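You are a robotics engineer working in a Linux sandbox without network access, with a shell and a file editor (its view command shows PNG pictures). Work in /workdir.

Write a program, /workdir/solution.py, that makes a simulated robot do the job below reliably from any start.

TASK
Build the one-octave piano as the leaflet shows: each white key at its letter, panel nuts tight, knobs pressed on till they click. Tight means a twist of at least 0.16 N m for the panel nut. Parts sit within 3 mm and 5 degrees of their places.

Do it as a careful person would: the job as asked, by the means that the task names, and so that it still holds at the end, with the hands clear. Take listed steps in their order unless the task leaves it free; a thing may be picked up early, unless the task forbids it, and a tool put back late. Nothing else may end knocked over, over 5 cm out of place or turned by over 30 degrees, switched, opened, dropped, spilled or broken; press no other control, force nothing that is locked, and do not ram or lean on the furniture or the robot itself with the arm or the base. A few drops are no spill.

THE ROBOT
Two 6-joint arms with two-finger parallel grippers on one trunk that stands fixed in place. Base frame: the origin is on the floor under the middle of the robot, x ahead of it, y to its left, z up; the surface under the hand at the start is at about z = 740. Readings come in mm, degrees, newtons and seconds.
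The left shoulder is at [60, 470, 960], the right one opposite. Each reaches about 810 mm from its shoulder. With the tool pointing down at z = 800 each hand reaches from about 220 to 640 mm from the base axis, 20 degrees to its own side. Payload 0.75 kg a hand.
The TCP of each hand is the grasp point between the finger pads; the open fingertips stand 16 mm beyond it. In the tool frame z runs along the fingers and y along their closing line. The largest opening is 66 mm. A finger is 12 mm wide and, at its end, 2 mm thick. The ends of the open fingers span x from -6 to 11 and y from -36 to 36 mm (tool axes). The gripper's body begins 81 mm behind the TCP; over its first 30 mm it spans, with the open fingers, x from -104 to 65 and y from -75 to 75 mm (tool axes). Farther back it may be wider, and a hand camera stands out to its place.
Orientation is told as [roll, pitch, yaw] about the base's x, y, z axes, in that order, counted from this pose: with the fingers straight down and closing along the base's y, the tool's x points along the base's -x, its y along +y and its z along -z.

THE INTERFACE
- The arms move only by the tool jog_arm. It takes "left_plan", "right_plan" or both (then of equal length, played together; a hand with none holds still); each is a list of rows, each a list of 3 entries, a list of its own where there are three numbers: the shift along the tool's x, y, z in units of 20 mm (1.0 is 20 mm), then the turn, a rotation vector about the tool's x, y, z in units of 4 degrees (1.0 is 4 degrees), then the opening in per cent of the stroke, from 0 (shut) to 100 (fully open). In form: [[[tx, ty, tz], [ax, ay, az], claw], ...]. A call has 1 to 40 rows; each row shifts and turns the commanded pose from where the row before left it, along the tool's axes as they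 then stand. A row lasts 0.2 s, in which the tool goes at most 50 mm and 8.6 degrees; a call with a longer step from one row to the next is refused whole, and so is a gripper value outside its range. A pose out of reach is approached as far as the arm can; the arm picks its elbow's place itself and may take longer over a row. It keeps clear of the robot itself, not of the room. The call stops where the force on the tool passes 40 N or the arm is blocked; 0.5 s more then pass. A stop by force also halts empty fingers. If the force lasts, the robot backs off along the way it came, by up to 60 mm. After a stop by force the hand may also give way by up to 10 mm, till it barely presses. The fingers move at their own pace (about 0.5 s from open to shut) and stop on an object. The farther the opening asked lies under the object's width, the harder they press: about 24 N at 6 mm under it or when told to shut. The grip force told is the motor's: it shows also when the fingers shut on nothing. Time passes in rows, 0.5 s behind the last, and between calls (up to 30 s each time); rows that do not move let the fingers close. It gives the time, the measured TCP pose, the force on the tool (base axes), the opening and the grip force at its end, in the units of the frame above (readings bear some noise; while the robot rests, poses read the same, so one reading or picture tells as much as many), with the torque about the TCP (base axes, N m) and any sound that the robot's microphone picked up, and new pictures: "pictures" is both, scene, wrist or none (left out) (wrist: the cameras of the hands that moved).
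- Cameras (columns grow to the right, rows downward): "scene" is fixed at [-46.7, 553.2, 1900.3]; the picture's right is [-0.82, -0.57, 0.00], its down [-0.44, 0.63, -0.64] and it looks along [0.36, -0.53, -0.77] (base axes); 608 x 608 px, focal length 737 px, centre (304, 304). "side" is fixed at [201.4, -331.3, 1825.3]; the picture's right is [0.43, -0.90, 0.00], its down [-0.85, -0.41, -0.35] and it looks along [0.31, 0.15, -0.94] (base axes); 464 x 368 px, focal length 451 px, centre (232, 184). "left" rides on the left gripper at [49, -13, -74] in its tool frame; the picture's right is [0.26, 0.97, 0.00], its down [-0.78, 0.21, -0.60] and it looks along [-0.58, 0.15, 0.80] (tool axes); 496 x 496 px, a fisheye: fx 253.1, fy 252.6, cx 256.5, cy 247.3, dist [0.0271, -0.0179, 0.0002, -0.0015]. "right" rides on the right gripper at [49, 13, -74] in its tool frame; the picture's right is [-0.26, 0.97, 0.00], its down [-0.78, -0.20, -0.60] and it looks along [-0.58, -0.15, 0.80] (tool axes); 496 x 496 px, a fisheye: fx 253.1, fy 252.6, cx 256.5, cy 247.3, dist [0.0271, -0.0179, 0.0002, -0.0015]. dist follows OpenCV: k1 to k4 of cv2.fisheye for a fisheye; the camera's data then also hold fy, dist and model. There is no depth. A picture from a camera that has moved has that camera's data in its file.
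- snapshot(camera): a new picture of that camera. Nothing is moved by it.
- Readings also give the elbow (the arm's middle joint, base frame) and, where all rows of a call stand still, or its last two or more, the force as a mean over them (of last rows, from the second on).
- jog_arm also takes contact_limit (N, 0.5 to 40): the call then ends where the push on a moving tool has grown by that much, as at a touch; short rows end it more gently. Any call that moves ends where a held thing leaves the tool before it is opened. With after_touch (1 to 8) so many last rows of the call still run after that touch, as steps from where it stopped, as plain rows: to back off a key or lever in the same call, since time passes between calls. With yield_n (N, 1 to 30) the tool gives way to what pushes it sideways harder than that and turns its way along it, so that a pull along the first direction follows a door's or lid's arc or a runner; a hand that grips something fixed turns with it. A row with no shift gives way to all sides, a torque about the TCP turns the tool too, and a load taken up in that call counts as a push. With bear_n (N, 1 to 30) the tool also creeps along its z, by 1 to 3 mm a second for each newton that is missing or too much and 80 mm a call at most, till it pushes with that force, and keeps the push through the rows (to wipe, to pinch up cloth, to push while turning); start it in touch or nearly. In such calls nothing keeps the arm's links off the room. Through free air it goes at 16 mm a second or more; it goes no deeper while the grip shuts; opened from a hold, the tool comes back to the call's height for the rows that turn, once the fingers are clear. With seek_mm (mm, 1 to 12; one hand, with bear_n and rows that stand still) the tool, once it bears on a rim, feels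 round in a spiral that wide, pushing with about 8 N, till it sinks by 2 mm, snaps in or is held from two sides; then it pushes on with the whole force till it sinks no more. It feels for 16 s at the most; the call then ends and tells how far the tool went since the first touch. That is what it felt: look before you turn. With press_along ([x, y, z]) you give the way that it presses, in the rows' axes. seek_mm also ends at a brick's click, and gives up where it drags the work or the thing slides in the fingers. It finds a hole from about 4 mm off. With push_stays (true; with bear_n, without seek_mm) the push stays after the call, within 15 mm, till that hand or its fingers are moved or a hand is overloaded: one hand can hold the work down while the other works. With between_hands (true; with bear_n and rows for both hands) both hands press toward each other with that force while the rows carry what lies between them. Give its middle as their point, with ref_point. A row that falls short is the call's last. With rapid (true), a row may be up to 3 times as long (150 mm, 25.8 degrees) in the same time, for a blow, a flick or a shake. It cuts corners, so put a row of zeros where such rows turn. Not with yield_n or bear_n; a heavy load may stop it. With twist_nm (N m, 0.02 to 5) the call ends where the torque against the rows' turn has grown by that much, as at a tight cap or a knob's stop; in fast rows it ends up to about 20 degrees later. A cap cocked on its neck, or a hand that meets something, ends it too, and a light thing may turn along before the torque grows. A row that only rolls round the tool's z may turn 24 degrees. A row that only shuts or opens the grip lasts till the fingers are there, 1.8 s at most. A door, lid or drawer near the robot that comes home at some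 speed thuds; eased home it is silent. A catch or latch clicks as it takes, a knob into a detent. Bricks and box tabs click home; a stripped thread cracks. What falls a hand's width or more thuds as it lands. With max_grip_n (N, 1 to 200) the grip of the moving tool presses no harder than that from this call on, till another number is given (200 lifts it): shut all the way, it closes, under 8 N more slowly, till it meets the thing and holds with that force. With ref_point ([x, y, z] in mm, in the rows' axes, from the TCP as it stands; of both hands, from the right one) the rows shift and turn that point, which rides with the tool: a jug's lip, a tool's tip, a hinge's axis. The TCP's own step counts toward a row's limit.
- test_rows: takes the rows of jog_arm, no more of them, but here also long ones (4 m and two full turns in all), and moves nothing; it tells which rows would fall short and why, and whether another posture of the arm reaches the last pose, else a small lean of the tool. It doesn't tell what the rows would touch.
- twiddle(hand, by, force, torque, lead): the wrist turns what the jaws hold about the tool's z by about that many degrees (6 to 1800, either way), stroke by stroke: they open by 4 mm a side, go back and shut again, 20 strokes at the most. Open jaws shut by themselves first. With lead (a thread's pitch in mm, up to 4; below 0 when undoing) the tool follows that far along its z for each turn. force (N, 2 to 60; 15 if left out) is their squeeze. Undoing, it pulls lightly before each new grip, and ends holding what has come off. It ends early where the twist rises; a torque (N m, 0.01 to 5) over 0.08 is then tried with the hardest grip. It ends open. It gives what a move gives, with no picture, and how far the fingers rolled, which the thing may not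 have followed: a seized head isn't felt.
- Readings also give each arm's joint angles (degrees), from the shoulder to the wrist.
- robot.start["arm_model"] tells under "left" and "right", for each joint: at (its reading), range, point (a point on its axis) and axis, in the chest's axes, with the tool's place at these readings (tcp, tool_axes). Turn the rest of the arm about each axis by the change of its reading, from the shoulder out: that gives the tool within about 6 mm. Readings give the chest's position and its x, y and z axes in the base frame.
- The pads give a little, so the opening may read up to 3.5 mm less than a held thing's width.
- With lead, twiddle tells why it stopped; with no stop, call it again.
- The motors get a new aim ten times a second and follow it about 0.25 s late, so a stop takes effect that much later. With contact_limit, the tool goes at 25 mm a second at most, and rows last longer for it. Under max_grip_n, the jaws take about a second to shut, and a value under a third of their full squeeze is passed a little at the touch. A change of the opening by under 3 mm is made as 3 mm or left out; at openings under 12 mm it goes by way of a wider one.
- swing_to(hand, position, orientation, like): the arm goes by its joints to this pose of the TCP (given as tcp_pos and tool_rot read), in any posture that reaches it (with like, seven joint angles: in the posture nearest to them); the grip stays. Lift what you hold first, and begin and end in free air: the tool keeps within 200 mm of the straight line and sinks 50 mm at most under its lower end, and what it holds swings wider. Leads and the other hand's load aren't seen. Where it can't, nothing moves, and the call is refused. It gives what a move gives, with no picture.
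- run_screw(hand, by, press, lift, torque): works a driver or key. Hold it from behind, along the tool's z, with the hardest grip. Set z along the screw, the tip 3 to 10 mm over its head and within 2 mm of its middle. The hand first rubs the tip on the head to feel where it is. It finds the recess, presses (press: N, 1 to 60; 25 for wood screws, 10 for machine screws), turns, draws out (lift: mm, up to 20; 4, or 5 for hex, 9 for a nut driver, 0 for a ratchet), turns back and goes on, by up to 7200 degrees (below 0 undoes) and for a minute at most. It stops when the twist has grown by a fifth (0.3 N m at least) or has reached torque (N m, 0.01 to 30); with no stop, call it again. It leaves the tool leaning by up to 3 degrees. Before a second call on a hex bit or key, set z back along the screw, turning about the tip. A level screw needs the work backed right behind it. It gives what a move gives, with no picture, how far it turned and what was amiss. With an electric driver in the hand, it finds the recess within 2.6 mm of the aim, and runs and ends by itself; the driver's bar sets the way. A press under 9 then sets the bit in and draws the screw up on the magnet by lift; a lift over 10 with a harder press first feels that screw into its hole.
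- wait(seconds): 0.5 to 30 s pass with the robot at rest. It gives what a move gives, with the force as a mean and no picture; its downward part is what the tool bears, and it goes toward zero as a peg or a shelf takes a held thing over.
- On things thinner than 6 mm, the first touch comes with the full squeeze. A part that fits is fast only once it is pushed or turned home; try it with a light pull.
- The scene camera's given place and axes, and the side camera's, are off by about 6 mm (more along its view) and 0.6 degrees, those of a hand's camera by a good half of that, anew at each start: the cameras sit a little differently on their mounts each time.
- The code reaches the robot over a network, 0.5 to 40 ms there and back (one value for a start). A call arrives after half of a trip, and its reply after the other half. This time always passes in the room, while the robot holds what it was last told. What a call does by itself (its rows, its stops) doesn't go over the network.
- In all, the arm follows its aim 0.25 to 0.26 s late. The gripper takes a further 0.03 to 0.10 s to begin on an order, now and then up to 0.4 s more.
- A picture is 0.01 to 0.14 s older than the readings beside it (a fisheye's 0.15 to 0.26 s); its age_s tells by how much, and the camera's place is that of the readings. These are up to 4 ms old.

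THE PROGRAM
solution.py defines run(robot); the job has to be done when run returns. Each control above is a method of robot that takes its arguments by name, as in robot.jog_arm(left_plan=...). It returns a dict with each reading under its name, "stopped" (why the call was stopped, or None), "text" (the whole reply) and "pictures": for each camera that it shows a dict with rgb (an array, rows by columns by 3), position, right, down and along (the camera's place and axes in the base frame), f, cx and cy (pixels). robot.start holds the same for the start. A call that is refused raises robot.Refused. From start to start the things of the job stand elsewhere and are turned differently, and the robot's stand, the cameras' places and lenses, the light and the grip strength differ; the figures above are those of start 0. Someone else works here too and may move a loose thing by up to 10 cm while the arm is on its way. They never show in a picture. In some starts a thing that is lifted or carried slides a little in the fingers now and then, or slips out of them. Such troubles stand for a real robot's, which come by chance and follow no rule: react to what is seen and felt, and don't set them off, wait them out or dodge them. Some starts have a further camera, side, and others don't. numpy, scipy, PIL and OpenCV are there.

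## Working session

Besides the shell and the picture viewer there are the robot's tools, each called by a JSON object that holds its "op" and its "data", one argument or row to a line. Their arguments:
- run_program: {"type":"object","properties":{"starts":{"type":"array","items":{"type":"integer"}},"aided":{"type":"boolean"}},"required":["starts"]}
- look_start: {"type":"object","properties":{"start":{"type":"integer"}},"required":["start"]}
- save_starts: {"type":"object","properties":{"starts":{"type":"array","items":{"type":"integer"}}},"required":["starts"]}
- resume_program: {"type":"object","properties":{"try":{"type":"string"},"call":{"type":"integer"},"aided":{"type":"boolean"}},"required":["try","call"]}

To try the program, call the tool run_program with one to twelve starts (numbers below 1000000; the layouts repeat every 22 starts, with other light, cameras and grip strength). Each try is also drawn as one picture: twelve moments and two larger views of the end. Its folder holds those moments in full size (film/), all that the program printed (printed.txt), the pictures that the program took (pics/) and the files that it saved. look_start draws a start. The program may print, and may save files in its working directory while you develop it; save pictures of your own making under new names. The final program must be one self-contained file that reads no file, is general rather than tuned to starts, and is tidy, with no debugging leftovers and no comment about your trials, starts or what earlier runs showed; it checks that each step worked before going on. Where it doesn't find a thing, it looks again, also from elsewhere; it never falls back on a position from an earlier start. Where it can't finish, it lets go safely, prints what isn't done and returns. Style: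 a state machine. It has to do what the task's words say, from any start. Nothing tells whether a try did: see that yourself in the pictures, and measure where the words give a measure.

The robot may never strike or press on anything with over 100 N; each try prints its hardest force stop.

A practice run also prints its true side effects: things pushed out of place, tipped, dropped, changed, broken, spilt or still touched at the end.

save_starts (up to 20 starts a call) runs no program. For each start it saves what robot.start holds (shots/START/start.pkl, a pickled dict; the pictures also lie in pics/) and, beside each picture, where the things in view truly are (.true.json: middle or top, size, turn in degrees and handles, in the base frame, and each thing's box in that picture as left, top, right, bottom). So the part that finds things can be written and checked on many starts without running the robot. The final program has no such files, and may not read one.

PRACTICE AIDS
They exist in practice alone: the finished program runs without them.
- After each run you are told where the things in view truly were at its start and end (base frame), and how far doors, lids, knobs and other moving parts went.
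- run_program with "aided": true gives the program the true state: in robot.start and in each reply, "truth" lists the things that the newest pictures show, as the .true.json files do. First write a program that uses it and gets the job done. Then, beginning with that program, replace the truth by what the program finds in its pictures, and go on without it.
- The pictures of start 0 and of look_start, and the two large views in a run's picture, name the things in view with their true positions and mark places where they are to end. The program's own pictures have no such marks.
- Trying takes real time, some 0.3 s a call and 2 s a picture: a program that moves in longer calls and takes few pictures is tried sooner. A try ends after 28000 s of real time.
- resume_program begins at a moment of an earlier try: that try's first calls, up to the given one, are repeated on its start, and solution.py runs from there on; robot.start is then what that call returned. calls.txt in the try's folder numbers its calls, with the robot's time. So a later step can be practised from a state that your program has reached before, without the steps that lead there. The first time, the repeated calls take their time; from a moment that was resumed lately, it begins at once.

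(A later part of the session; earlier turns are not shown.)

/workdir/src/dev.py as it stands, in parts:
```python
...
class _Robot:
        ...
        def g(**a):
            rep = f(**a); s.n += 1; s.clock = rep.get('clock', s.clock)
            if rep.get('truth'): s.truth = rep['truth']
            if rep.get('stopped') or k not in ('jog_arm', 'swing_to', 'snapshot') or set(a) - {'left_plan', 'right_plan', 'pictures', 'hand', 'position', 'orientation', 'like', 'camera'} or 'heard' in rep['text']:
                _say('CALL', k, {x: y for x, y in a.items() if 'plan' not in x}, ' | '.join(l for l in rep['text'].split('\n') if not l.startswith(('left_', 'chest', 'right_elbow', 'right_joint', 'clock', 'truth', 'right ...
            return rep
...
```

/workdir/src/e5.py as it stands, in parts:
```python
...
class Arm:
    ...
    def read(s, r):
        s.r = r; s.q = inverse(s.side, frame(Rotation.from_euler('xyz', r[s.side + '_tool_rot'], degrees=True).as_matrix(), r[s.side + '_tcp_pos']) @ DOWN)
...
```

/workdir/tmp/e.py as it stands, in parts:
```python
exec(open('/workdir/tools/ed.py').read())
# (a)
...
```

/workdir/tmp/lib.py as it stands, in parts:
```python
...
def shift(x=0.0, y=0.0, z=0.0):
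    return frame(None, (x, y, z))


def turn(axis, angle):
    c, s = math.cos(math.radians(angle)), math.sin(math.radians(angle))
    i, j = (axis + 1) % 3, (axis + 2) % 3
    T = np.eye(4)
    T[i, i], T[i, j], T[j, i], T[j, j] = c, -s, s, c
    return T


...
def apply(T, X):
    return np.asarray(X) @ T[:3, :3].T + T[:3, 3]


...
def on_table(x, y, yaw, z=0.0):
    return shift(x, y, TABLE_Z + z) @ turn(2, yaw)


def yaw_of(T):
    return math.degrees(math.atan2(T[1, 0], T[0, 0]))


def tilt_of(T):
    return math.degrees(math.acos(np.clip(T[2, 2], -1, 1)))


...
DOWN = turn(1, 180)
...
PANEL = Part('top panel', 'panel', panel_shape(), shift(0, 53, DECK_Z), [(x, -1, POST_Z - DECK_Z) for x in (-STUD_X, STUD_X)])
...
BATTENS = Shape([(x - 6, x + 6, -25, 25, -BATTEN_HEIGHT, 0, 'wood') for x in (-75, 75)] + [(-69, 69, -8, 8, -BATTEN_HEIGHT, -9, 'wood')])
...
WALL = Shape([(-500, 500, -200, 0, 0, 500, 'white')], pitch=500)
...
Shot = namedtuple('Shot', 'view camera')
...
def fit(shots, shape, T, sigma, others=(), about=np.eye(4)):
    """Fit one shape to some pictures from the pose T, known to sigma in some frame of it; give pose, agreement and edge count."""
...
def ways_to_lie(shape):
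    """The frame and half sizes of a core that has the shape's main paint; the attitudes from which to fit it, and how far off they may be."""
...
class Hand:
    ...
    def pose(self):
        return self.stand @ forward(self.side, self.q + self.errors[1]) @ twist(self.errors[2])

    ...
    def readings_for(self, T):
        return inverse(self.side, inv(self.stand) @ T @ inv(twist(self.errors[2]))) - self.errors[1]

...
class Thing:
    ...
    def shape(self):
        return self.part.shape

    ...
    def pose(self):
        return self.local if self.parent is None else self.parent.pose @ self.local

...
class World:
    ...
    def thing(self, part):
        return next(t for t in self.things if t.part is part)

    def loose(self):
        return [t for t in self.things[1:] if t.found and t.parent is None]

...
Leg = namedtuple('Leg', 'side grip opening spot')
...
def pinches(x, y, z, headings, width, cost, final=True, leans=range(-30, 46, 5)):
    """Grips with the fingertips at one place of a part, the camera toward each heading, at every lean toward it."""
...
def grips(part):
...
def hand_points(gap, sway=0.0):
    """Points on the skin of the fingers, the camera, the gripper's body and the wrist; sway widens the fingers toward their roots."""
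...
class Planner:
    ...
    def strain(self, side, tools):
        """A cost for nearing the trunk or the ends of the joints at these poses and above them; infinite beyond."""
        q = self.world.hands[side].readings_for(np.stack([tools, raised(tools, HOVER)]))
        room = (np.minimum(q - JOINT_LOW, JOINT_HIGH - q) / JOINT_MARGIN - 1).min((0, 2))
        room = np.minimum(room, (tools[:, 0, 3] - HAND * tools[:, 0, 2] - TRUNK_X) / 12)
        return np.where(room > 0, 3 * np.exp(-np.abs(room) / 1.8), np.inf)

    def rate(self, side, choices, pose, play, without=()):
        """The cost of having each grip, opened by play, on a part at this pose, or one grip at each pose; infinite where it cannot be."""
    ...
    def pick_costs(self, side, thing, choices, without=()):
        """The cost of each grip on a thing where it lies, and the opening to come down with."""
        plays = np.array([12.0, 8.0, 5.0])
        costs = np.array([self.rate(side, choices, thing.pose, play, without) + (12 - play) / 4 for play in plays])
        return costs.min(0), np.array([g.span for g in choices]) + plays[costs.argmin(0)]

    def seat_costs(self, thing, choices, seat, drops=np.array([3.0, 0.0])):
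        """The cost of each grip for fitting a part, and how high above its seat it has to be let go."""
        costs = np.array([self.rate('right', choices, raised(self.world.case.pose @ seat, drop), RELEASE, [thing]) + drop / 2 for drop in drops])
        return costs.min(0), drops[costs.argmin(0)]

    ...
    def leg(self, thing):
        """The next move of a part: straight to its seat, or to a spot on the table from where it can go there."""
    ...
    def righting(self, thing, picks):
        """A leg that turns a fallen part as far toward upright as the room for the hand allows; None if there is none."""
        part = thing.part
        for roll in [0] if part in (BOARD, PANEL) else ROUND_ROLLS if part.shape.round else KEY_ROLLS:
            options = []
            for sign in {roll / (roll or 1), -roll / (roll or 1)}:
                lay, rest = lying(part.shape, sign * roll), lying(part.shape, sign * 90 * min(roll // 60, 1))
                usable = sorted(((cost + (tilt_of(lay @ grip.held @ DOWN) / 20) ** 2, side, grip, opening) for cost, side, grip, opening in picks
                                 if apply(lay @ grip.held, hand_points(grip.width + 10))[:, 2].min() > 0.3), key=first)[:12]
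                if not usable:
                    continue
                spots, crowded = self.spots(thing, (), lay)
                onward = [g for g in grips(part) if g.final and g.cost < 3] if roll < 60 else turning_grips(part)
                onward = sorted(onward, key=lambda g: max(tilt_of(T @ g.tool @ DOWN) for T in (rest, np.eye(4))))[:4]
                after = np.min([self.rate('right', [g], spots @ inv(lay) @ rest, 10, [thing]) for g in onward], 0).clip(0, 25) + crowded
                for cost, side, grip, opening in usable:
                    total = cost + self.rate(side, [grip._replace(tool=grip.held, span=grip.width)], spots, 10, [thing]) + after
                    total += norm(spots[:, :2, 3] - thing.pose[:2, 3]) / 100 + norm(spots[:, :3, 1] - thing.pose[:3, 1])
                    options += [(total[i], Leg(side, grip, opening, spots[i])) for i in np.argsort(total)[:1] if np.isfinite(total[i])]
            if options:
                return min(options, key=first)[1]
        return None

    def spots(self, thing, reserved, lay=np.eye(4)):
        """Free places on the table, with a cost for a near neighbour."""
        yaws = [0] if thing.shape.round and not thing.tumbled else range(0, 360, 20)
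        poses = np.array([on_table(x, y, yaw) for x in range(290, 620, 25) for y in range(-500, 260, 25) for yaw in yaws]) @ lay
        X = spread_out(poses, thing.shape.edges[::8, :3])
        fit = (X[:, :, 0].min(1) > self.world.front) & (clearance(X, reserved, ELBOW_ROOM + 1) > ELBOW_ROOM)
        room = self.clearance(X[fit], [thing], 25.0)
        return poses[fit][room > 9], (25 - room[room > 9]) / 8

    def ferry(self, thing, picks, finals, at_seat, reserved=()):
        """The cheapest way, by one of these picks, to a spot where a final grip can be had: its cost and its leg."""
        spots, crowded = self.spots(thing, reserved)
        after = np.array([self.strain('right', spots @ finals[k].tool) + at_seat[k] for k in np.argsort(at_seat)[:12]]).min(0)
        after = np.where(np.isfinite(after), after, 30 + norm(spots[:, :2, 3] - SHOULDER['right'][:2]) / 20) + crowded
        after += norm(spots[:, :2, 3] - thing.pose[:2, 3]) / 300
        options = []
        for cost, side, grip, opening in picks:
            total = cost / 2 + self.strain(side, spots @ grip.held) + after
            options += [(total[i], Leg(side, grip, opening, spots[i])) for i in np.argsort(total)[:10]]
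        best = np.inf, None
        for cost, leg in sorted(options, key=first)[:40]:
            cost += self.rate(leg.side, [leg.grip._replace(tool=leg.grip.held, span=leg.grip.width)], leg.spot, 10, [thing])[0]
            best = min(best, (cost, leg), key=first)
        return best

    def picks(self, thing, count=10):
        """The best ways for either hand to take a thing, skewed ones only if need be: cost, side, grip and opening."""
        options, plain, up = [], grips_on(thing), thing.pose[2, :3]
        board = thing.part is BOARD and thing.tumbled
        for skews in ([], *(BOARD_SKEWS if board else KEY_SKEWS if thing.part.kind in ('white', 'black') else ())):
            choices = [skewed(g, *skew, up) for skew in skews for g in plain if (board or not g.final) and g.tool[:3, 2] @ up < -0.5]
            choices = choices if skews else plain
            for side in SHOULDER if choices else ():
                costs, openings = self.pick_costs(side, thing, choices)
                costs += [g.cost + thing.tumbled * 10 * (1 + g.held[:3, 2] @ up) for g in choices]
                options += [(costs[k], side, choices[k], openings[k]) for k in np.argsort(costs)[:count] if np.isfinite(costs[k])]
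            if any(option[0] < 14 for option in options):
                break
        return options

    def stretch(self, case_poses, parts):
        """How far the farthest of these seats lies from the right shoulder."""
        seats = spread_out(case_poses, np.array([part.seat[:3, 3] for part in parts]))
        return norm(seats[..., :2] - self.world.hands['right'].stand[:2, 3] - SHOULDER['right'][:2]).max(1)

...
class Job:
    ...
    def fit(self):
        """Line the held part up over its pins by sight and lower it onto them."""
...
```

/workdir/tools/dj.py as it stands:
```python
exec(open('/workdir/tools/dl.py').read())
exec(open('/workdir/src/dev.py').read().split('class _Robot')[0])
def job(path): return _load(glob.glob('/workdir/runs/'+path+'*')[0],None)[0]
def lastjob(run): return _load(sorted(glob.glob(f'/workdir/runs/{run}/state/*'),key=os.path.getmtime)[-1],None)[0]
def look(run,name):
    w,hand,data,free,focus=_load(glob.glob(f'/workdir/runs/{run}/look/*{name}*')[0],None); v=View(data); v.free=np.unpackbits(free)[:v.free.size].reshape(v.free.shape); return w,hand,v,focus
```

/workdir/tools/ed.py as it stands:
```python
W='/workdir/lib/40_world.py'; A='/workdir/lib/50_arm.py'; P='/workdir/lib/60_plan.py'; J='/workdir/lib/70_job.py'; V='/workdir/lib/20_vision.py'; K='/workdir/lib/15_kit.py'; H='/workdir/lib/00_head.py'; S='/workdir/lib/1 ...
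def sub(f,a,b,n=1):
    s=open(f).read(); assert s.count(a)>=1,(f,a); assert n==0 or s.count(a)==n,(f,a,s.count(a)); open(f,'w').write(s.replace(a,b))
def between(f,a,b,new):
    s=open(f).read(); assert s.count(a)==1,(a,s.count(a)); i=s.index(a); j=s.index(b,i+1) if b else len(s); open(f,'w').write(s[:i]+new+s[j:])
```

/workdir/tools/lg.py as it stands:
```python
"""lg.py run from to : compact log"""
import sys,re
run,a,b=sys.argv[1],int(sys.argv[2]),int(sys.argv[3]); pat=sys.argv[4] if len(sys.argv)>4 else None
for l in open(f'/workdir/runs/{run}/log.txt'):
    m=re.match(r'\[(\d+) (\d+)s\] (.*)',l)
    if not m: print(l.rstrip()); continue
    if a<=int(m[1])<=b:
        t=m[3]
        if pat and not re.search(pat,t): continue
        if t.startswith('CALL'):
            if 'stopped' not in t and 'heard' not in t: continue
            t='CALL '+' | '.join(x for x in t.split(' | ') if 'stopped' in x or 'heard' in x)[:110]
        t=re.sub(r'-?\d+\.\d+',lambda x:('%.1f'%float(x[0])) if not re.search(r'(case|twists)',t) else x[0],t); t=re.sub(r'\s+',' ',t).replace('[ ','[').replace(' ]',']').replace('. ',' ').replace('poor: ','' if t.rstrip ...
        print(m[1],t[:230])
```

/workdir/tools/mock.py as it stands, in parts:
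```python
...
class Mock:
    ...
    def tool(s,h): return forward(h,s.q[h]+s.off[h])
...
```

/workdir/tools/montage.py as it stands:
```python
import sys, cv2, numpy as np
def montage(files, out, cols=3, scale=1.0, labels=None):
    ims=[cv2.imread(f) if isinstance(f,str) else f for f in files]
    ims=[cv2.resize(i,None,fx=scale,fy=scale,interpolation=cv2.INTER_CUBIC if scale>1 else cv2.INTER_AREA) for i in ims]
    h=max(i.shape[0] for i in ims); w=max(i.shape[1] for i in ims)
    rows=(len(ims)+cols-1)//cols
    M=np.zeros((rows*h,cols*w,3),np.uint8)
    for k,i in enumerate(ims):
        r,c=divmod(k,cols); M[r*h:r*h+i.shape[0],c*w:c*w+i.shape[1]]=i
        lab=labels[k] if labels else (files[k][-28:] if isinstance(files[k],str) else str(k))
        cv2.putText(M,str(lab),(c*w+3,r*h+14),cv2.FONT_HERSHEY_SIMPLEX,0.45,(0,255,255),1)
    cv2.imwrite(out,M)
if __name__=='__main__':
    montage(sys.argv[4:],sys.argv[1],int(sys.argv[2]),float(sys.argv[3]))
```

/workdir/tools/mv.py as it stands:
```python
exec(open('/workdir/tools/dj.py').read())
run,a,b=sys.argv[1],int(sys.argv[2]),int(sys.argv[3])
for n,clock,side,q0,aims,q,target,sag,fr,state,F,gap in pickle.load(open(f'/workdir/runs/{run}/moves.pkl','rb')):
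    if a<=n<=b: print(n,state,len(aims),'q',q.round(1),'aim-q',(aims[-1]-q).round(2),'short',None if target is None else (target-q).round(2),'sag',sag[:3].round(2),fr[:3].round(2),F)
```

```bash
cd /workdir; cat > tmp/t13.py <<'E'
exec(open('/workdir/tools/dj.py').read())
j=job('042_start38/state/0982_CHOOSE'); t=j.thing; pl=j.planner
print(t.pose[:3,3], yaw_of(t.pose), j.world.fixtures[WALL][:3,3], t.tumbled, pl.sway, [(o.part.name,o.pose[:2,3].round()) for o in j.world.loose()])
for leans in (range(-55,61,5),):
    ch=pinches(0,0,4,range(0,360,10),2*float(t.shape.hi[0]),0,False,leans)
    c,o=pl.pick_costs('right',t,ch)
    L=list(itertools.product(range(0,360,10),leans))
    print([(L[k],round(c[k],1),o[k]) for k in np.argsort(c)[:10] if np.isfinite(c[k])])
    tools=t.pose@np.array([g.tool for g in ch]); s=pl.strain('right',tools)
    print('strain ok',np.isfinite(s).sum(), len(s))
    for k in range(len(ch)):
        X=apply(tools[k],hand_points(24.,pl.sway))
        if X[:,1].min()>j.world.fixtures[WALL][1,3]-4: print(L[k],round(X[:,1].min(),1),round(s[k],1),j.world.hands['right'].readings_for(tools[k]).round(), round(X[:,2].min(),1))
E
python tmp/t13.py; ls runs/042_start39/look | sed -n '/^065/,/^068/p'; ls runs/042_start39/pics | tail -3
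```

```text
[ 359.57 -649.73  740.  ] 20.44564477923782 [ 500. -686.  740.] False 0.08 [('red knob', array([ 360., -650.])), ('yellow knob', array([ 387., -513.])), ('green knob', array([379., 276.]))]
[((230, -35), np.float64(0.1), np.float64(30.700000762939453)), ((230, -30), np.float64(0.1), np.float64(30.700000762939453)), ((240, -35), np.float64(0.1), np.float64(30.700000762939453)), ((220, -35), np.float64(0.1), np.float64(30.700000762939453)), ((240, -30), np.float64(0.1), np.float64(30.700000762939453)), ((240, -25), np.float64(0.2), np.float64(30.700000762939453)), ((250, -35), np.float64(0.2), np.float64(30.700000762939453)), ((250, -30), np.float64(0.2), np.float64(30.700000762939453)), ((250, -25), np.float64(0.4), np.float64(30.700000762939453)), ((70, 35), np.float64(0.4), np.float64(30.700000762939453))]
strain ok 613 864
(20, 60) -687.2 0.8 [ -7.  51.  94. -41.  85. 153.] 736.2
(30, 55) -683.9 0.7 [ -5.  45. 103. -46.  74. 152.] 744.0
(30, 60) -674.2 0.8 [ -4.  48. 101. -48.  79. 153.] 736.2
(40, 50) -682.3 0.6 [ -5.  40. 112. -51.  64. 150.] 744.0
(40, 55) -671.3 0.7 [ -3.  42. 110. -53.  69. 152.] 744.0
(40, 60) -660.5 0.9 [ -2.  45. 108. -55.  73. 154.] 736.2
(50, 45) -682.0 0.4 [ -5.  35. 119. -58.  55. 147.] 744.0
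(50, 50) -670.0 0.6 [ -3.  37. 118. -60.  59. 151.] 744.0
(50, 55) -658.2 0.9 [ -2.  40. 117. -61.  63. 154.] 744.0
(50, 60) -656.7 1.1 [  0.  43. 115. -63.  68. 156.] 736.2
(60, 40) -682.0 0.3 [ -7.  30. 126. -64.  45. 144.] 744.0
(60, 45) -669.6 0.5 [ -5.  33. 125. -67.  49. 149.] 744.0
(60, 50) -657.2 0.8 [ -2.  35. 124. -69.  54. 153.] 744.0
(60, 55) -654.8 1.2 [ -0.  38. 123. -71.  59. 157.] 744.0
(60, 60) -654.5 1.7 [  1.  41. 122. -72.  63. 160.] 736.2
(70, 35) -682.9 0.2 [-10.  26. 131. -70.  36. 139.] 744.0
(70, 40) -670.5 0.4 [ -7.  28. 131. -75.  40. 146.] 744.0
(70, 45) -657.9 0.7 [ -5.  31. 131. -79.  45. 152.] 744.0
(70, 50) -653.0 1.3 [ -2.  33. 131. -81.  50. 157.] 744.0
(70, 55) -652.7 2.0 [ -0.  36. 130. -83.  55. 162.] 744.0
(70, 60) -652.3 3.0 [  2.  39. 129. -84.  60. 165.] 736.2
(80, 40) -683.1 1.5 [ -9.  27. 136. -89.  36. 150.] 744.0
(80, 45) -670.8 2.3 [ -6.  29. 136. -93.  41. 157.] 744.0
(80, 50) -658.3 inf [ -3.  32. 137. -95.  47. 163.] 744.0
(80, 55) -655.0 inf [ -1.  35. 136. -97.  52. 167.] 744.0
(80, 60) -654.7 inf [  1.  38. 136. -97.  58. 171.] 736.2
(90, 45) -683.0 inf [  -8.   28.  141. -109.   39.  163.] 744.0
(90, 50) -671.2 inf [  -5.   31.  142. -111.   46.  169.] 744.0
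(90, 55) -659.4 inf [  -3.   34.  142. -112.   52.  174.] 744.0
(90, 60) -656.9 inf [  -1.   38.  142. -112.   58.  178.] 736.2
(100, 50) -683.4 inf [  -9.   30.  147. -129.   46.  175.] 744.0
(100, 55) -672.5 inf [  -7.   34.  147. -129.   54. -181.] 744.0
(100, 60) -661.7 inf [  -5.   38.  147. -129.   62. -177.] 736.2
(110, 55) -684.9 inf [ -13.   34.  151. -147.   58. -178.] 744.0
(110, 60) -675.4 inf [ -11.   39.  151. -146.   67. -175.] 736.2
(120, 60) -688.3 inf [ -20.   40.  154. -164.   71. -177.] 736.2
(200, -55) -678.1 0.0 [ -7.  49.  96. -40.  80. -27.] 715.5
(200, -50) -684.2 0.0 [ -9.  46.  98. -38.  76. -29.] 727.7
(210, -55) -663.3 0.0 [ -5.  46. 102. -46.  74. -28.] 715.5
(210, -50) -670.6 0.0 [ -6.  43. 105. -44.  70. -30.] 727.7
(210, -45) -678.0 0.0 [ -8.  41. 107. -43.  65. -32.] 740.0
(210, -40) -685.6 0.0 [ -9.  38. 109. -41.  61. -34.] 744.0
(220, -55) -659.0 0.0 [ -3.  44. 109. -53.  69. -27.] 715.5
(220, -50) -659.3 0.0 [ -4.  41. 111. -51.  64. -29.] 727.7
(220, -45) -664.8 0.0 [ -6.  38. 113. -49.  60. -32.] 740.0
(220, -40) -673.3 0.0 [ -8.  36. 114. -47.  56. -35.] 744.0
(220, -35) -682.0 0.0 [-10.  33. 116. -45.  51. -39.] 744.0
(230, -55) -657.0 0.1 [ -1.  42. 116. -61.  63. -25.] 715.5
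(230, -50) -657.4 0.1 [ -2.  39. 117. -60.  59. -28.] 727.7
(230, -45) -657.7 0.0 [ -4.  36. 119. -57.  55. -31.] 740.0
(230, -40) -660.3 0.0 [ -7.  33. 120. -55.  50. -35.] 744.0
(230, -35) -669.7 0.0 [ -9.  31. 121. -52.  46. -40.] 744.0
(230, -30) -679.2 0.1 [-12.  29. 122. -48.  42. -46.] 744.0
(230, -25) -688.6 0.1 [-14.  27. 122. -42.  39. -53.] 744.0
(240, -55) -654.8 0.2 [  0.  39. 123. -71.  58. -22.] 715.5
(240, -50) -655.2 0.2 [ -1.  36. 124. -69.  54. -25.] 727.7
(240, -45) -655.5 0.1 [ -4.  34. 125. -67.  49. -29.] 740.0
(240, -40) -655.8 0.1 [ -6.  31. 126. -64.  45. -34.] 744.0
(240, -35) -657.8 0.1 [ -9.  29. 126. -60.  41. -40.] 744.0
(240, -30) -666.7 0.1 [-11.  27. 126. -55.  37. -47.] 744.0
(240, -25) -676.5 0.2 [-14.  26. 126. -48.  34. -56.] 744.0
(240, -20) -686.3 0.2 [-17.  25. 126. -40.  31. -66.] 744.0
(250, -55) -652.7 0.8 [  1.  38. 129. -83.  55. -17.] 715.5
(250, -50) -653.0 0.7 [ -1.  35. 130. -81.  50. -21.] 727.7
(250, -45) -653.4 0.5 [ -4.  32. 131. -79.  45. -26.] 740.0
(250, -40) -653.7 0.3 [ -6.  29. 131. -76.  40. -32.] 744.0
(250, -35) -653.9 0.2 [ -9.  27. 131. -71.  36. -39.] 744.0
(250, -30) -662.0 0.2 [-12.  25. 131. -64.  32. -48.] 744.0
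(250, -25) -670.9 0.3 [-15.  24. 130. -55.  29. -59.] 744.0
(250, -20) -679.5 0.4 [-18.  23. 129. -45.  27. -72.] 744.0
(250, -15) -687.9 0.5 [-21.  23. 127. -33.  26. -86.] 744.0
(260, -55) -655.0 inf [  0.  36. 136. -97.  53. -11.] 715.5
(260, -50) -655.4 inf [ -2.  33. 136. -96.  47. -15.] 727.7
(260, -45) -655.7 2.5 [ -5.  30. 137. -93.  42. -20.] 740.0
(260, -40) -656.0 1.6 [ -7.  28. 136. -90.  36. -27.] 744.0
(260, -35) -658.3 0.9 [-10.  26. 136. -84.  31. -36.] 744.0
(260, -30) -667.8 0.4 [-13.  24. 135. -76.  27. -47.] 744.0
(260, -25) -677.6 0.7 [-16.  23. 133. -64.  24. -61.] 744.0
(260, -20) -687.3 0.8 [-19.  22. 131. -49.  22. -77.] 744.0
(270, -55) -657.2 inf [  -2.   36.  142. -113.   53.   -4.] 715.5
(270, -50) -657.6 inf [  -4.   32.  142. -112.   46.   -9.] 727.7
(270, -45) -657.9 inf [  -7.   29.  142. -110.   40.  -14.] 740.0
(270, -40) -661.5 inf [  -9.   26.  141. -106.   34.  -21.] 744.0
(270, -35) -670.8 inf [ -12.   24.  140. -100.   28.  -30.] 744.0
(270, -30) -680.2 1.7 [-15.  23. 138. -90.  23. -43.] 744.0
(270, -25) -689.6 1.3 [-18.  21. 136. -74.  19. -61.] 744.0
(280, -55) -659.2 inf [  -6.   36.  147. -130.   55.    1.] 715.5
(280, -50) -659.5 inf [  -8.   32.  147. -130.   48.   -3.] 727.7
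(280, -45) -666.0 inf [ -11.   28.  146. -128.   40.   -8.] 740.0
(280, -40) -674.5 inf [ -13.   25.  145. -125.   32.  -14.] 744.0
(280, -35) -683.1 inf [ -15.   23.  143. -119.   25.  -23.] 744.0
(290, -55) -664.7 inf [ -12.   36.  151. -147.   60.    4.] 715.5
(290, -50) -671.8 inf [ -14.   32.  151. -148.   51.    0.] 727.7
(290, -45) -679.2 inf [ -16.   28.  150. -147.   42.   -3.] 740.0
(290, -40) -686.7 inf [ -18.   25.  148. -145.   32.   -8.] 744.0
(300, -55) -679.3 inf [ -21.   37.  154. -165.   64.    2.] 715.5
(300, -50) -685.3 inf [ -22.   32.  153. -166.   53.    0.] 727.7
0657_152.pkl
0658_153.pkl
0659_154.pkl
0660_155.pkl
0661_156.pkl
0662_157.pkl
0665_158.pkl
0666_159.pkl
0676_160.pkl
0677_161.pkl
0683_162.pkl
878_right.png
879_right.json
879_right.png
```

View /workdir/runs/042_start39/film.png

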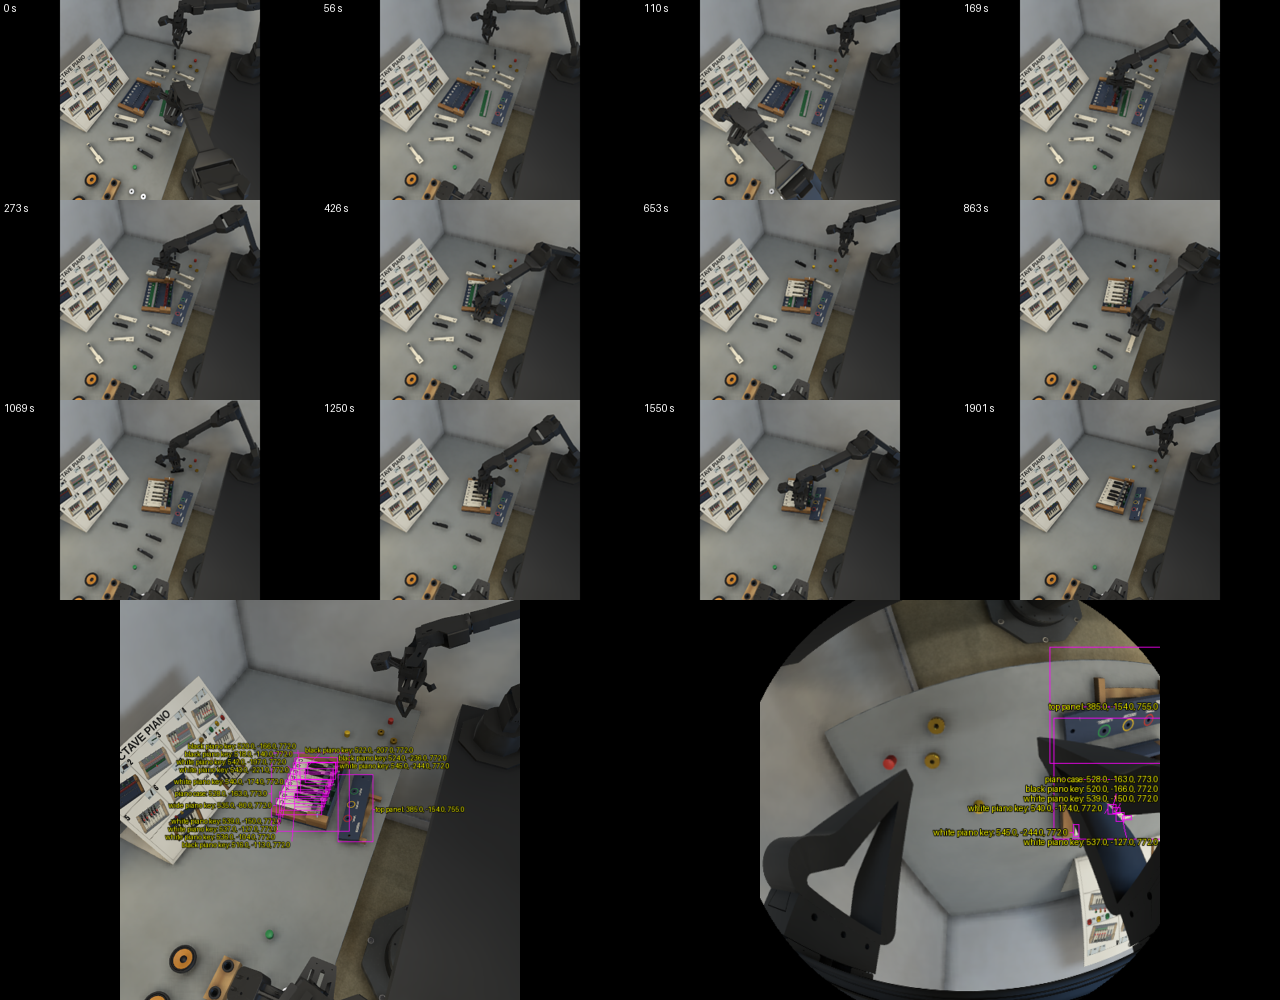

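```bash
cd /workdir; cat > tmp/t13.py <<'E'
exec(open('/workdir/tools/dj.py').read())
j=job('042_start38/state/0982_CHOOSE'); t=j.thing; pl=j.planner
picks=pl.picks(t); print([(round(c,1),s,round(tilt_of(g.tool@DOWN)),round(yaw_of(g.tool))) for c,s,g,o in picks])
finals=[g for g in grips(t.part) if g.final]
at=pl.seat_costs(t,finals,t.part.seat)[0]; print(at)
print(pl.stretch(j.world.case.pose[None],[t.part]))
print(pl.leg(t))
E
python tmp/t13.py; python tools/lg.py 042_start39 676 683; python tools/mv.py 042_start39 676 683 | cut -c1-220;  python tools/lg.py 042_start39 793 811
```

```text
[(np.float64(2.6), 'right', 25, -120), (np.float64(3.6), 'right', 30, -120), (np.float64(4.9), 'right', 35, -120), (np.float64(5.2), 'right', 30, -90), (np.float64(6.7), 'right', 40, 60), (np.float64(7.4), 'right', 40, -150), (np.float64(8.5), 'right', 45, 60), (np.float64(10.6), 'right', 50, 60)]
[0.29 0.29 0.29 0.35  inf 2.08 0.28 0.29 0.29 0.29 0.28 0.28]
[545.57]
None
676 look 0676_160 r 0.4s jump 0.2 case 0.69/1556 case 0.69/1556 
676 PICK top panel right tip [0 0 1.2] lean -0 head 180 span 58 open 63 
677 look 0677_161 r 0.1s jump 0.3 case 0.55/327 top panel 0.70/296 
681  TROUBLE the right hand has met something
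681 RECOVER top panel 
683 look 0683_162 r 0.2s jump 0.3 case 0.50/410 
683 TRACK top panel 
683 CLEAR top panel 
683 PULL top panel tip [75 79 38.] from [519.2 -161.8] 98 to [531.4 -157.3] 95
676 PULL 9 q [34.  39.1 68.3  0.7 72.2 37.8] aim-q [-0.16 -2.31  0.11  0.08 -0.14 -0.13] short [-0.04 -0.48  0.21 -0.05 -0.07 -0.17] sag [-0.   -1.12 -0.47] [0.11 0.71 0.37] [6.2, 4.4, -1.1]
677 PICK 21 q [ 39.7  38.1  83.   10.6  69.5 121.5] aim-q [-0.2  -0.33 -0.04  0.16 -0.28 -0.04] short [-0.19  0.14  0.01  0.01 -0.19 -0.03] sag [-0.01 -1.21 -0.44] [0.11 0.74 0.39] [1.1, 1.2, 1.9]
678 PICK 6 q [ 39.8  39.5  83.9   9.4  65.1 122. ] aim-q [ 0.05 -0.41  0.16 -0.   -0.42  0.03] short [ 0.06  0.02  0.21 -0.14 -0.28  0.04] sag [-0.01 -1.18 -0.43] [0.11 0.75 0.39] [0.0, 0.3, 1.8]
679 PICK 2 q [ 40.   40.2  84.1  10.2  64.3 121.3] aim-q [-0.31  0.09 -0.04 -0.11 -0.13  0.24] short [-0.18  0.52 -0.05 -0.29  0.06  0.25] sag [-0.01 -1.18 -0.4 ] [0.11 0.75 0.4 ] [0.1, 1.1, 6.0]
680 PICK 2 q [ 39.9  40.7  83.7  10.7  64.5 121.3] aim-q [-0.43  0.9  -0.6  -0.08 -0.54 -0.3 ] short [-0.27  1.2   0.2  -0.2  -0.37 -0.36] sag [-0.04 -1.09 -0.4 ] [0.12 0.79 0.4 ] [-11.0, -8.0, 17.7]
681 PICK 2 q [ 39.8  41.1  83.2  11.3  65.  121.2] aim-q [-0.44  1.52 -0.46 -0.01 -0.9  -0.6 ] short [-0.27  1.82  0.34 -0.13 -0.73 -0.66] sag [-0.04 -1.09 -0.4 ] [0.12 0.79 0.4 ] [-15.3, -12.0, 25.2]
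683 RECOVER 5 q [ 39.4  39.6  80.7  11.   69.  121.6] aim-q [-0.17 -2.06 -0.59 -0.13  0.26  0.22] short [-0.   -0.18  0.22 -0.09  0.15  0.03] sag [-0.04 -1.09 -0.4 ] [0.12 0.79 0.4 ] [2.2, 1.1, -2.4]
793 look 0793_180 r 0.5s jump 0.3 case 0.69/1570 case 0.69/1570 
793 PICK top panel right tip [-25 0 1.6] lean -5 head 180 span 58 open 63 
796 look 0796_181 r 0.1s jump 0.3 case 0.59/295 top panel 0.73/324 
800  down [2.1 -0.0 -5.7]
804  down [3.5 0.8 -7.4]
808  down [2.7 0.2 -6.2]
809  TROUBLE the fingers did not get down round the top panel
809 RECOVER top panel 
811 look 0811_182 r 0.2s jump 0.4 case 0.57/495 
811 TRACK top panel 
811 CLEAR top panel 
```

```bash
cd /workdir; cat tools/v.py; cat tools/dl.py | head -40
```

```text
exec(open('/workdir/tools/dj.py').read())
# v.py run name[:x0,y0,x1,y1] ...   (plain and overlay)
run=sys.argv[1]; ims=[]; mode=os.environ.get('M','po'); S=float(os.environ.get('S',1))
for a in sys.argv[2:]:
    n,_,b=a.partition(':'); w,hand,v,f=look(run,n); box=eval(b) if b else None
    if 'o' in mode: w.look(hand,v,f)
    if 'p' in mode: ims.append(draw(v,[],S,box,mask=False))
    if 'o' in mode: ims.append(draw(v,seen_from(hand.camera,w.others()),S,box))
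montage(ims,'/workdir/tmp/a.png',max(1,int(1500//ims[0].shape[1])))
import glob, pickle, sys, time, json, os
os.environ.setdefault('OPENBLAS_NUM_THREADS','1')
_src=''.join(open(f).read() for f in sorted(glob.glob('/workdir/lib/*.py')))
open('/workdir/tmp/lib.py','w').write(_src)
exec(compile(_src,'/workdir/tmp/lib.py','exec'))
np.set_printoptions(suppress=True,linewidth=220,precision=2)
sys.path.insert(0,'/workdir/tools')
from montage import montage
def truth(start):
    T={}
    for f in sorted(glob.glob(f'/workdir/shots/{start%22}/pics/*.true.json'),key=lambda f:'scene' not in f):
        for t in json.load(open(f))['things']: T.setdefault((t['name'],tuple(t['centre'])),t)
    return list(T.values())
def draw(view, scene, S=1, box=None, gamma=0.7, mask=True):
    im=(255*(np.clip(view.rgb[:,:,::-1],0,255)/255)**gamma).astype(np.uint8)
    im=cv2.resize(im,None,fx=S,fy=S,interpolation=cv2.INTER_CUBIC)
    if mask:
        m=cv2.resize(view.free,None,fx=S,fy=S,interpolation=cv2.INTER_NEAREST); cs,_=cv2.findContours(m,cv2.RETR_LIST,cv2.CHAIN_APPROX_NONE); cv2.drawContours(im,cs,-1,(255,120,0),1)
    if scene:
      pr=Probes(view,scene,range(len(scene)),1,4)
      if len(pr.uv):
        sh,w=pr.nearest(np.zeros(len(pr.uv)),3.0); q=w/(pr.strength+1e-9)*(1+(sh/1.8)**2)**2
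        for uv,s,w,st in zip(pr.uv,sh,q,pr.strength):
            if st<0.05: continue
            c=(0,255,0) if (w>0.3 and abs(s)<0.6) else (0,255,255) if (w>.3 and abs(s)<1.3) else (0,0,255) if w>0.3 else (255,0,255)
            p=((uv+.5)*S-.5)
            cv2.circle(im,(int(round(p[0]*8)),int(round(p[1]*8))),4 if S<2 else 7,c,-1,cv2.LINE_AA,3)
    if box is not None: im=im[int(box[1]*S):int(box[3]*S),int(box[0]*S):int(box[2]*S)]
    return im
Thing.tumbled=False
```

```bash
cd /workdir; S=1 python tools/v.py 042_start39 0677 0659 0661 0665 0796 0811; cat > tmp/t13.py <<'E'
exec(open('/workdir/tools/dj.py').read())
j=job('042_start38/state/0982_CHOOSE'); t=j.thing; pl=j.planner
picks=pl.picks(t)
spots,cr=pl.spots(t,())
for c,s,g,o in picks:
    st=pl.strain(s,spots@g.held); r=pl.rate(s,[g._replace(tool=g.held,span=g.width)],spots,10,[t])
    print(round(tilt_of(g.tool@DOWN)),round(yaw_of(g.tool)),len(spots),np.isfinite(st).sum(),np.isfinite(r).sum(), spots[np.argsort(st)[:3],:2,3].tolist(), r[np.argsort(st)[:10]])
print(j.world.fixtures[WALL][:3,3], spots[:,1,3].min())
E
python tmp/t13.py
```

```text
25 -120 326 93 34 [[465.0, -475.0], [440.0, -425.0], [465.0, -500.0]] [inf inf inf inf inf inf inf inf inf inf]
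30 -120 326 84 21 [[440.0, -500.0], [440.0, -475.0], [415.0, -425.0]] [inf inf inf inf inf inf inf inf inf inf]
35 -120 326 78 9 [[415.0, -500.0], [415.0, -475.0], [390.0, -425.0]] [inf inf inf inf inf inf inf inf inf inf]
30 -90 326 104 41 [[490.0, -400.0], [515.0, -450.0], [490.0, -425.0]] [inf inf inf inf inf inf inf inf inf inf]
40 60 326 61 19 [[540.0, -500.0], [540.0, -475.0], [515.0, -500.0]] [0.15 0.23  inf  inf  inf  inf  inf  inf  inf  inf]
40 -150 326 64 7 [[340.0, -500.0], [315.0, -425.0], [340.0, -475.0]] [inf inf inf inf inf inf inf inf inf inf]
45 60 326 56 13 [[515.0, -500.0], [515.0, -475.0], [515.0, -450.0]] [inf inf inf inf inf inf inf inf inf inf]
50 60 326 49 6 [[515.0, -500.0], [490.0, -500.0], [490.0, -475.0]] [inf inf inf inf inf inf inf inf inf inf]
[ 500. -686.  740.] -500.0
```

View /workdir/tmp/a.png

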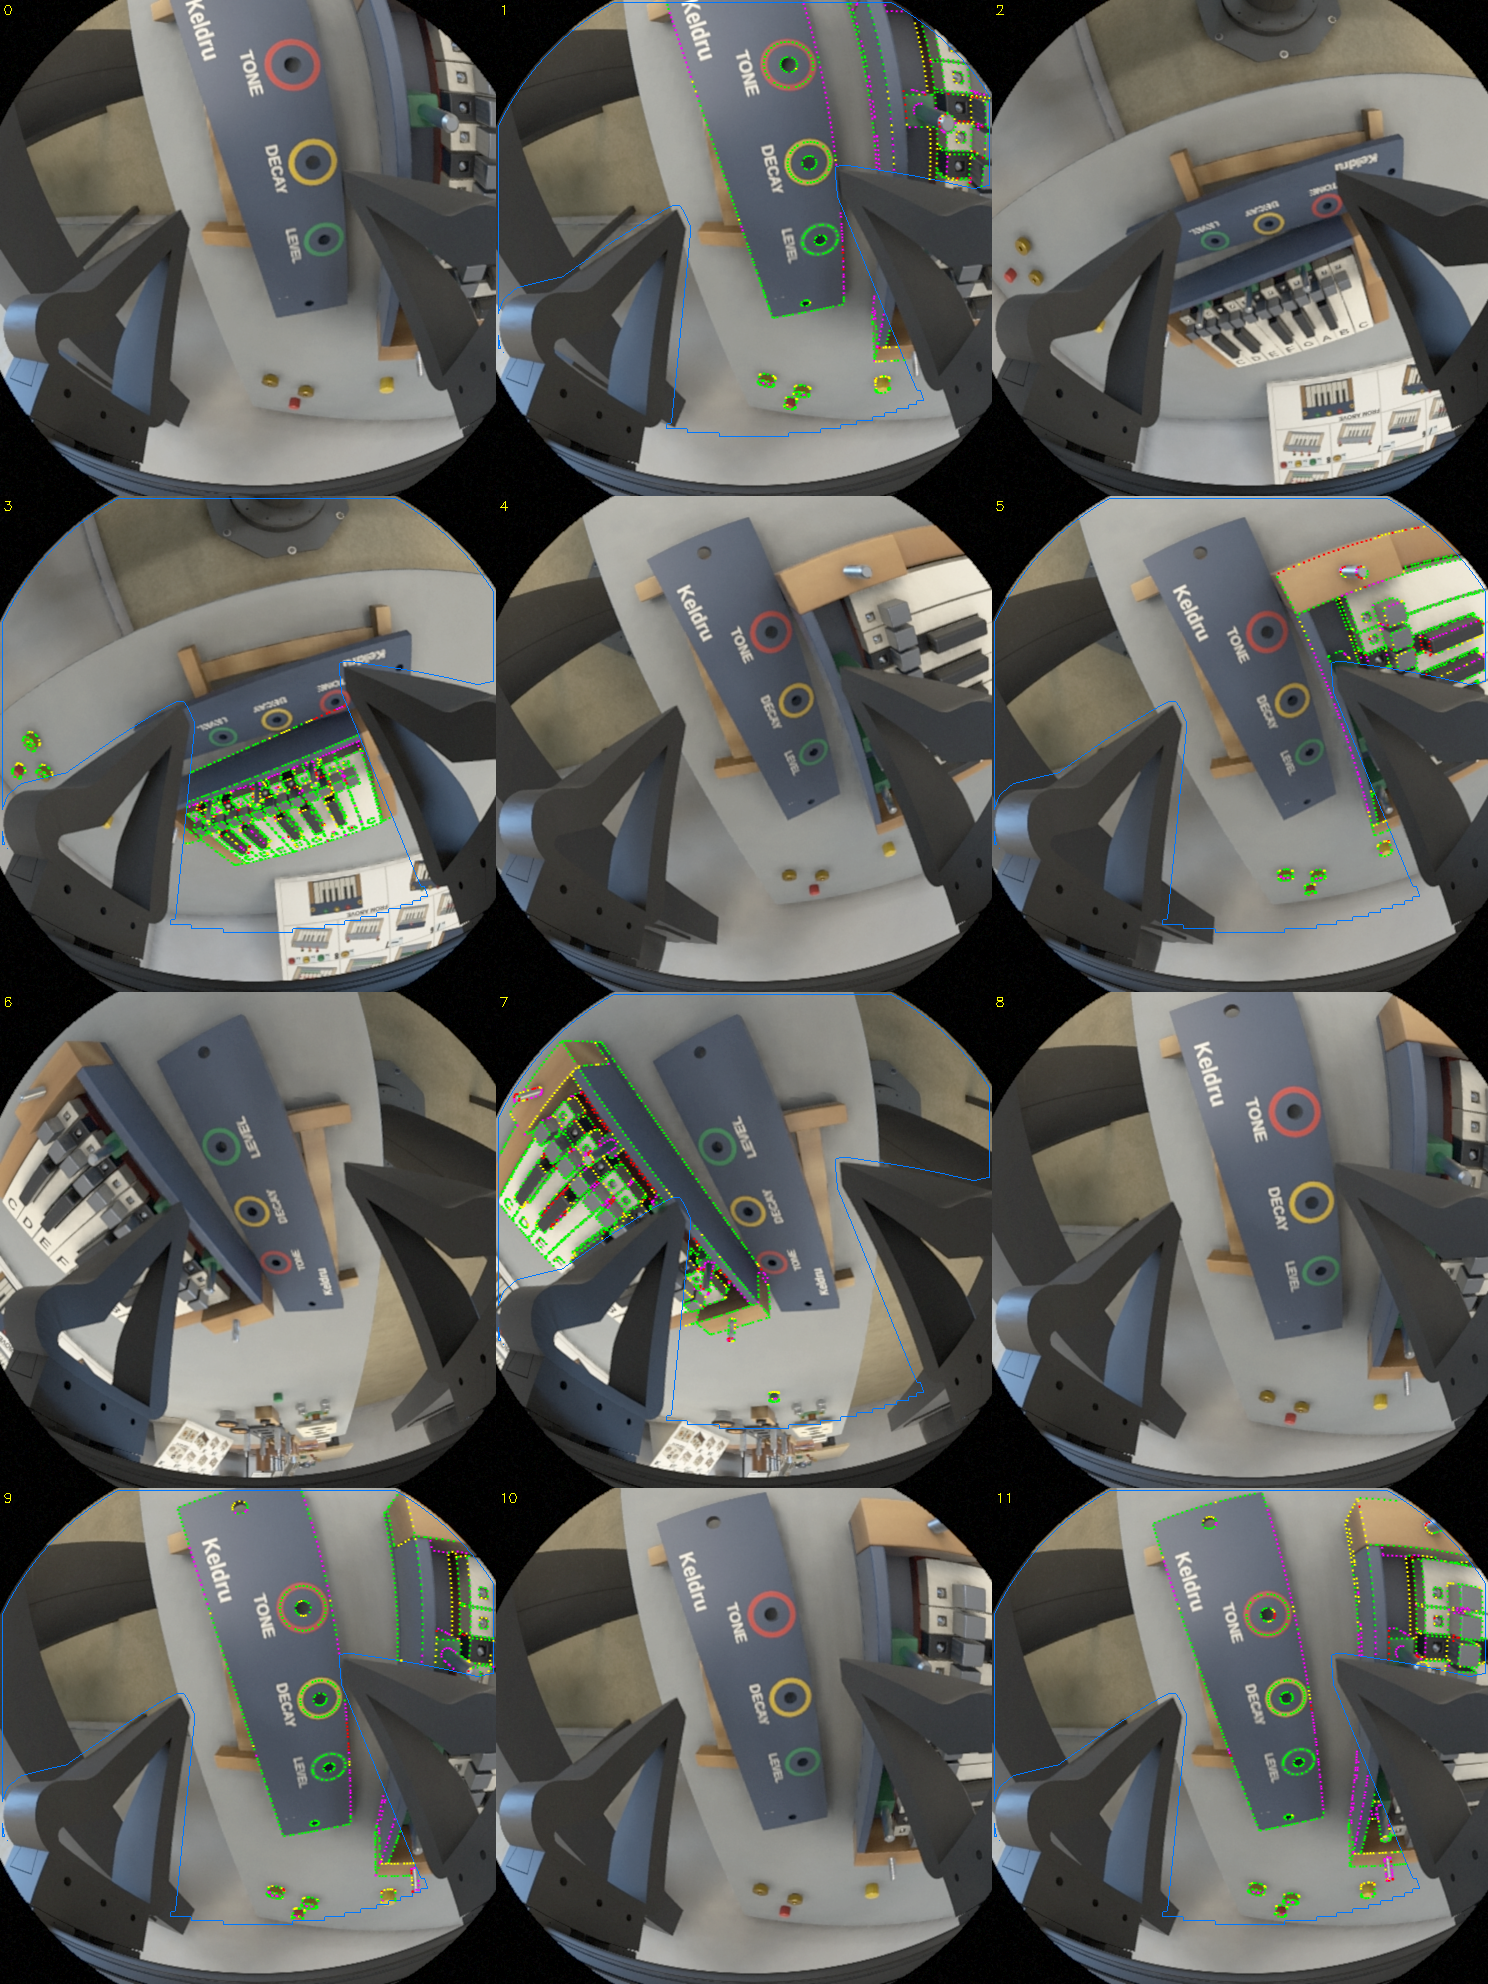

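```bash
cd /workdir; python - <<'E'
exec(open('/workdir/tools/ed.py').read())
s=open(P).read()
a=s.index("        options = []\n        for cost, side, grip, opening in picks:\n            total = cost / 2")
b=s.index("    def picks(self")
s=s[:a]+'''        best = np.inf, None
        for cost, side, grip, opening in picks:
            total = cost / 2 + self.strain(side, spots @ grip.held) + after
            k = np.argsort(total)[:60 if np.isinf(best[0]) else 10]
            total = total[k] + self.rate(side, [grip._replace(tool=grip.held, span=grip.width)], spots[k], 10, [thing])
            best = min(best, (total.min(), Leg(side, grip, opening, spots[k[total.argmin()]])), key=first)
        return best

'''+s[b:]
s=s.replace("yaws = [0] if thing.shape.round and not thing.tumbled else range(0, 360, 20)\n        poses = np.array([on_table(x, y, yaw) for x in range(290, 620, 25) for y in range(-500, 260, 25) for yaw in yaws]) @ lay",
 "poses = np.array([on_table(x, y, yaw) for x in range(290, 620, 25) for y in range(-500, 260, 25) for yaw in range(0, 360, 20)]) @ lay")
open(P,'w').write(s)
E
cat > tmp/t13.py <<'E'
exec(open('/workdir/tools/dj.py').read())
j=job('042_start38/state/0982_CHOOSE'); t=j.thing; pl=j.planner
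t0=time.time(); leg=pl.leg(t); print(time.time()-t0, leg.side, tilt_of(leg.grip.tool@DOWN), leg.spot[:3,3], yaw_of(leg.spot))
shots=[]
for n in ('0661','0662','0665'):
    w,hand,v,f=look('042_start39',n); w.look(hand,v,f); shots.append(Shot(v,hand.camera))
j=job('042_start39/state/0665_CHOOSE'); t=j.thing; T0=t.pose; print(T0[:3,3],tilt_of(T0), j.world.fixtures[BATTENS][:3,3], yaw_of(j.world.fixtures[BATTENS]))
others=w.others(w.thing(PANEL)); core=ways_to_lie(PANEL.shape)[0]
for d in range(-12,16,3):
    S=T0@shift(0,0,8)@turn(0,d)@shift(0,0,-8)
    T,a,e=fit(shots,PANEL.shape,S,(3,3,3,0.05,1,1),others,core)
    X=apply(T,PANEL.shape.edges[:,:3])
    print(d,round(tilt_of(T),1),T[:3,3],round(a,2),round(e),'low %.1f'%(X[:,2].min()-740))
E
python tmp/t13.py
```

```text
0.8499264717102051 right 25.000000000000004 [ 440. -500.  740.] -120.00000000000004
[ 381.7  -155.91  751.34] 14.679984783698682 [ 347.49 -130.7   754.02] -90.1889846877853
-12 26.6 [ 381.91 -156.14  755.28] 0.39 966 low -0.2
-9 23.6 [ 381.91 -156.09  754.62] 0.45 943 low -0.4
-6 20.6 [ 381.67 -156.1   753.69] 0.55 943 low 0.3
-3 17.6 [ 381.61 -156.    753.06] 0.71 850 low 0.6
0 14.7 [ 381.7  -155.91  752.25] 0.82 839 low 0.9
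3 11.8 [ 381.75 -155.8   751.45] 0.72 836 low 1.1
6 8.9 [ 381.79 -155.79  750.44] 0.63 841 low 1.3
9 6.1 [ 381.94 -155.77  749.36] 0.57 871 low 1.2
12 3.6 [ 382.16 -155.66  748.42] 0.5 865 low 1.9
15 2.4 [ 382.48 -155.61  747.18] 0.45 867 low 2.1
```

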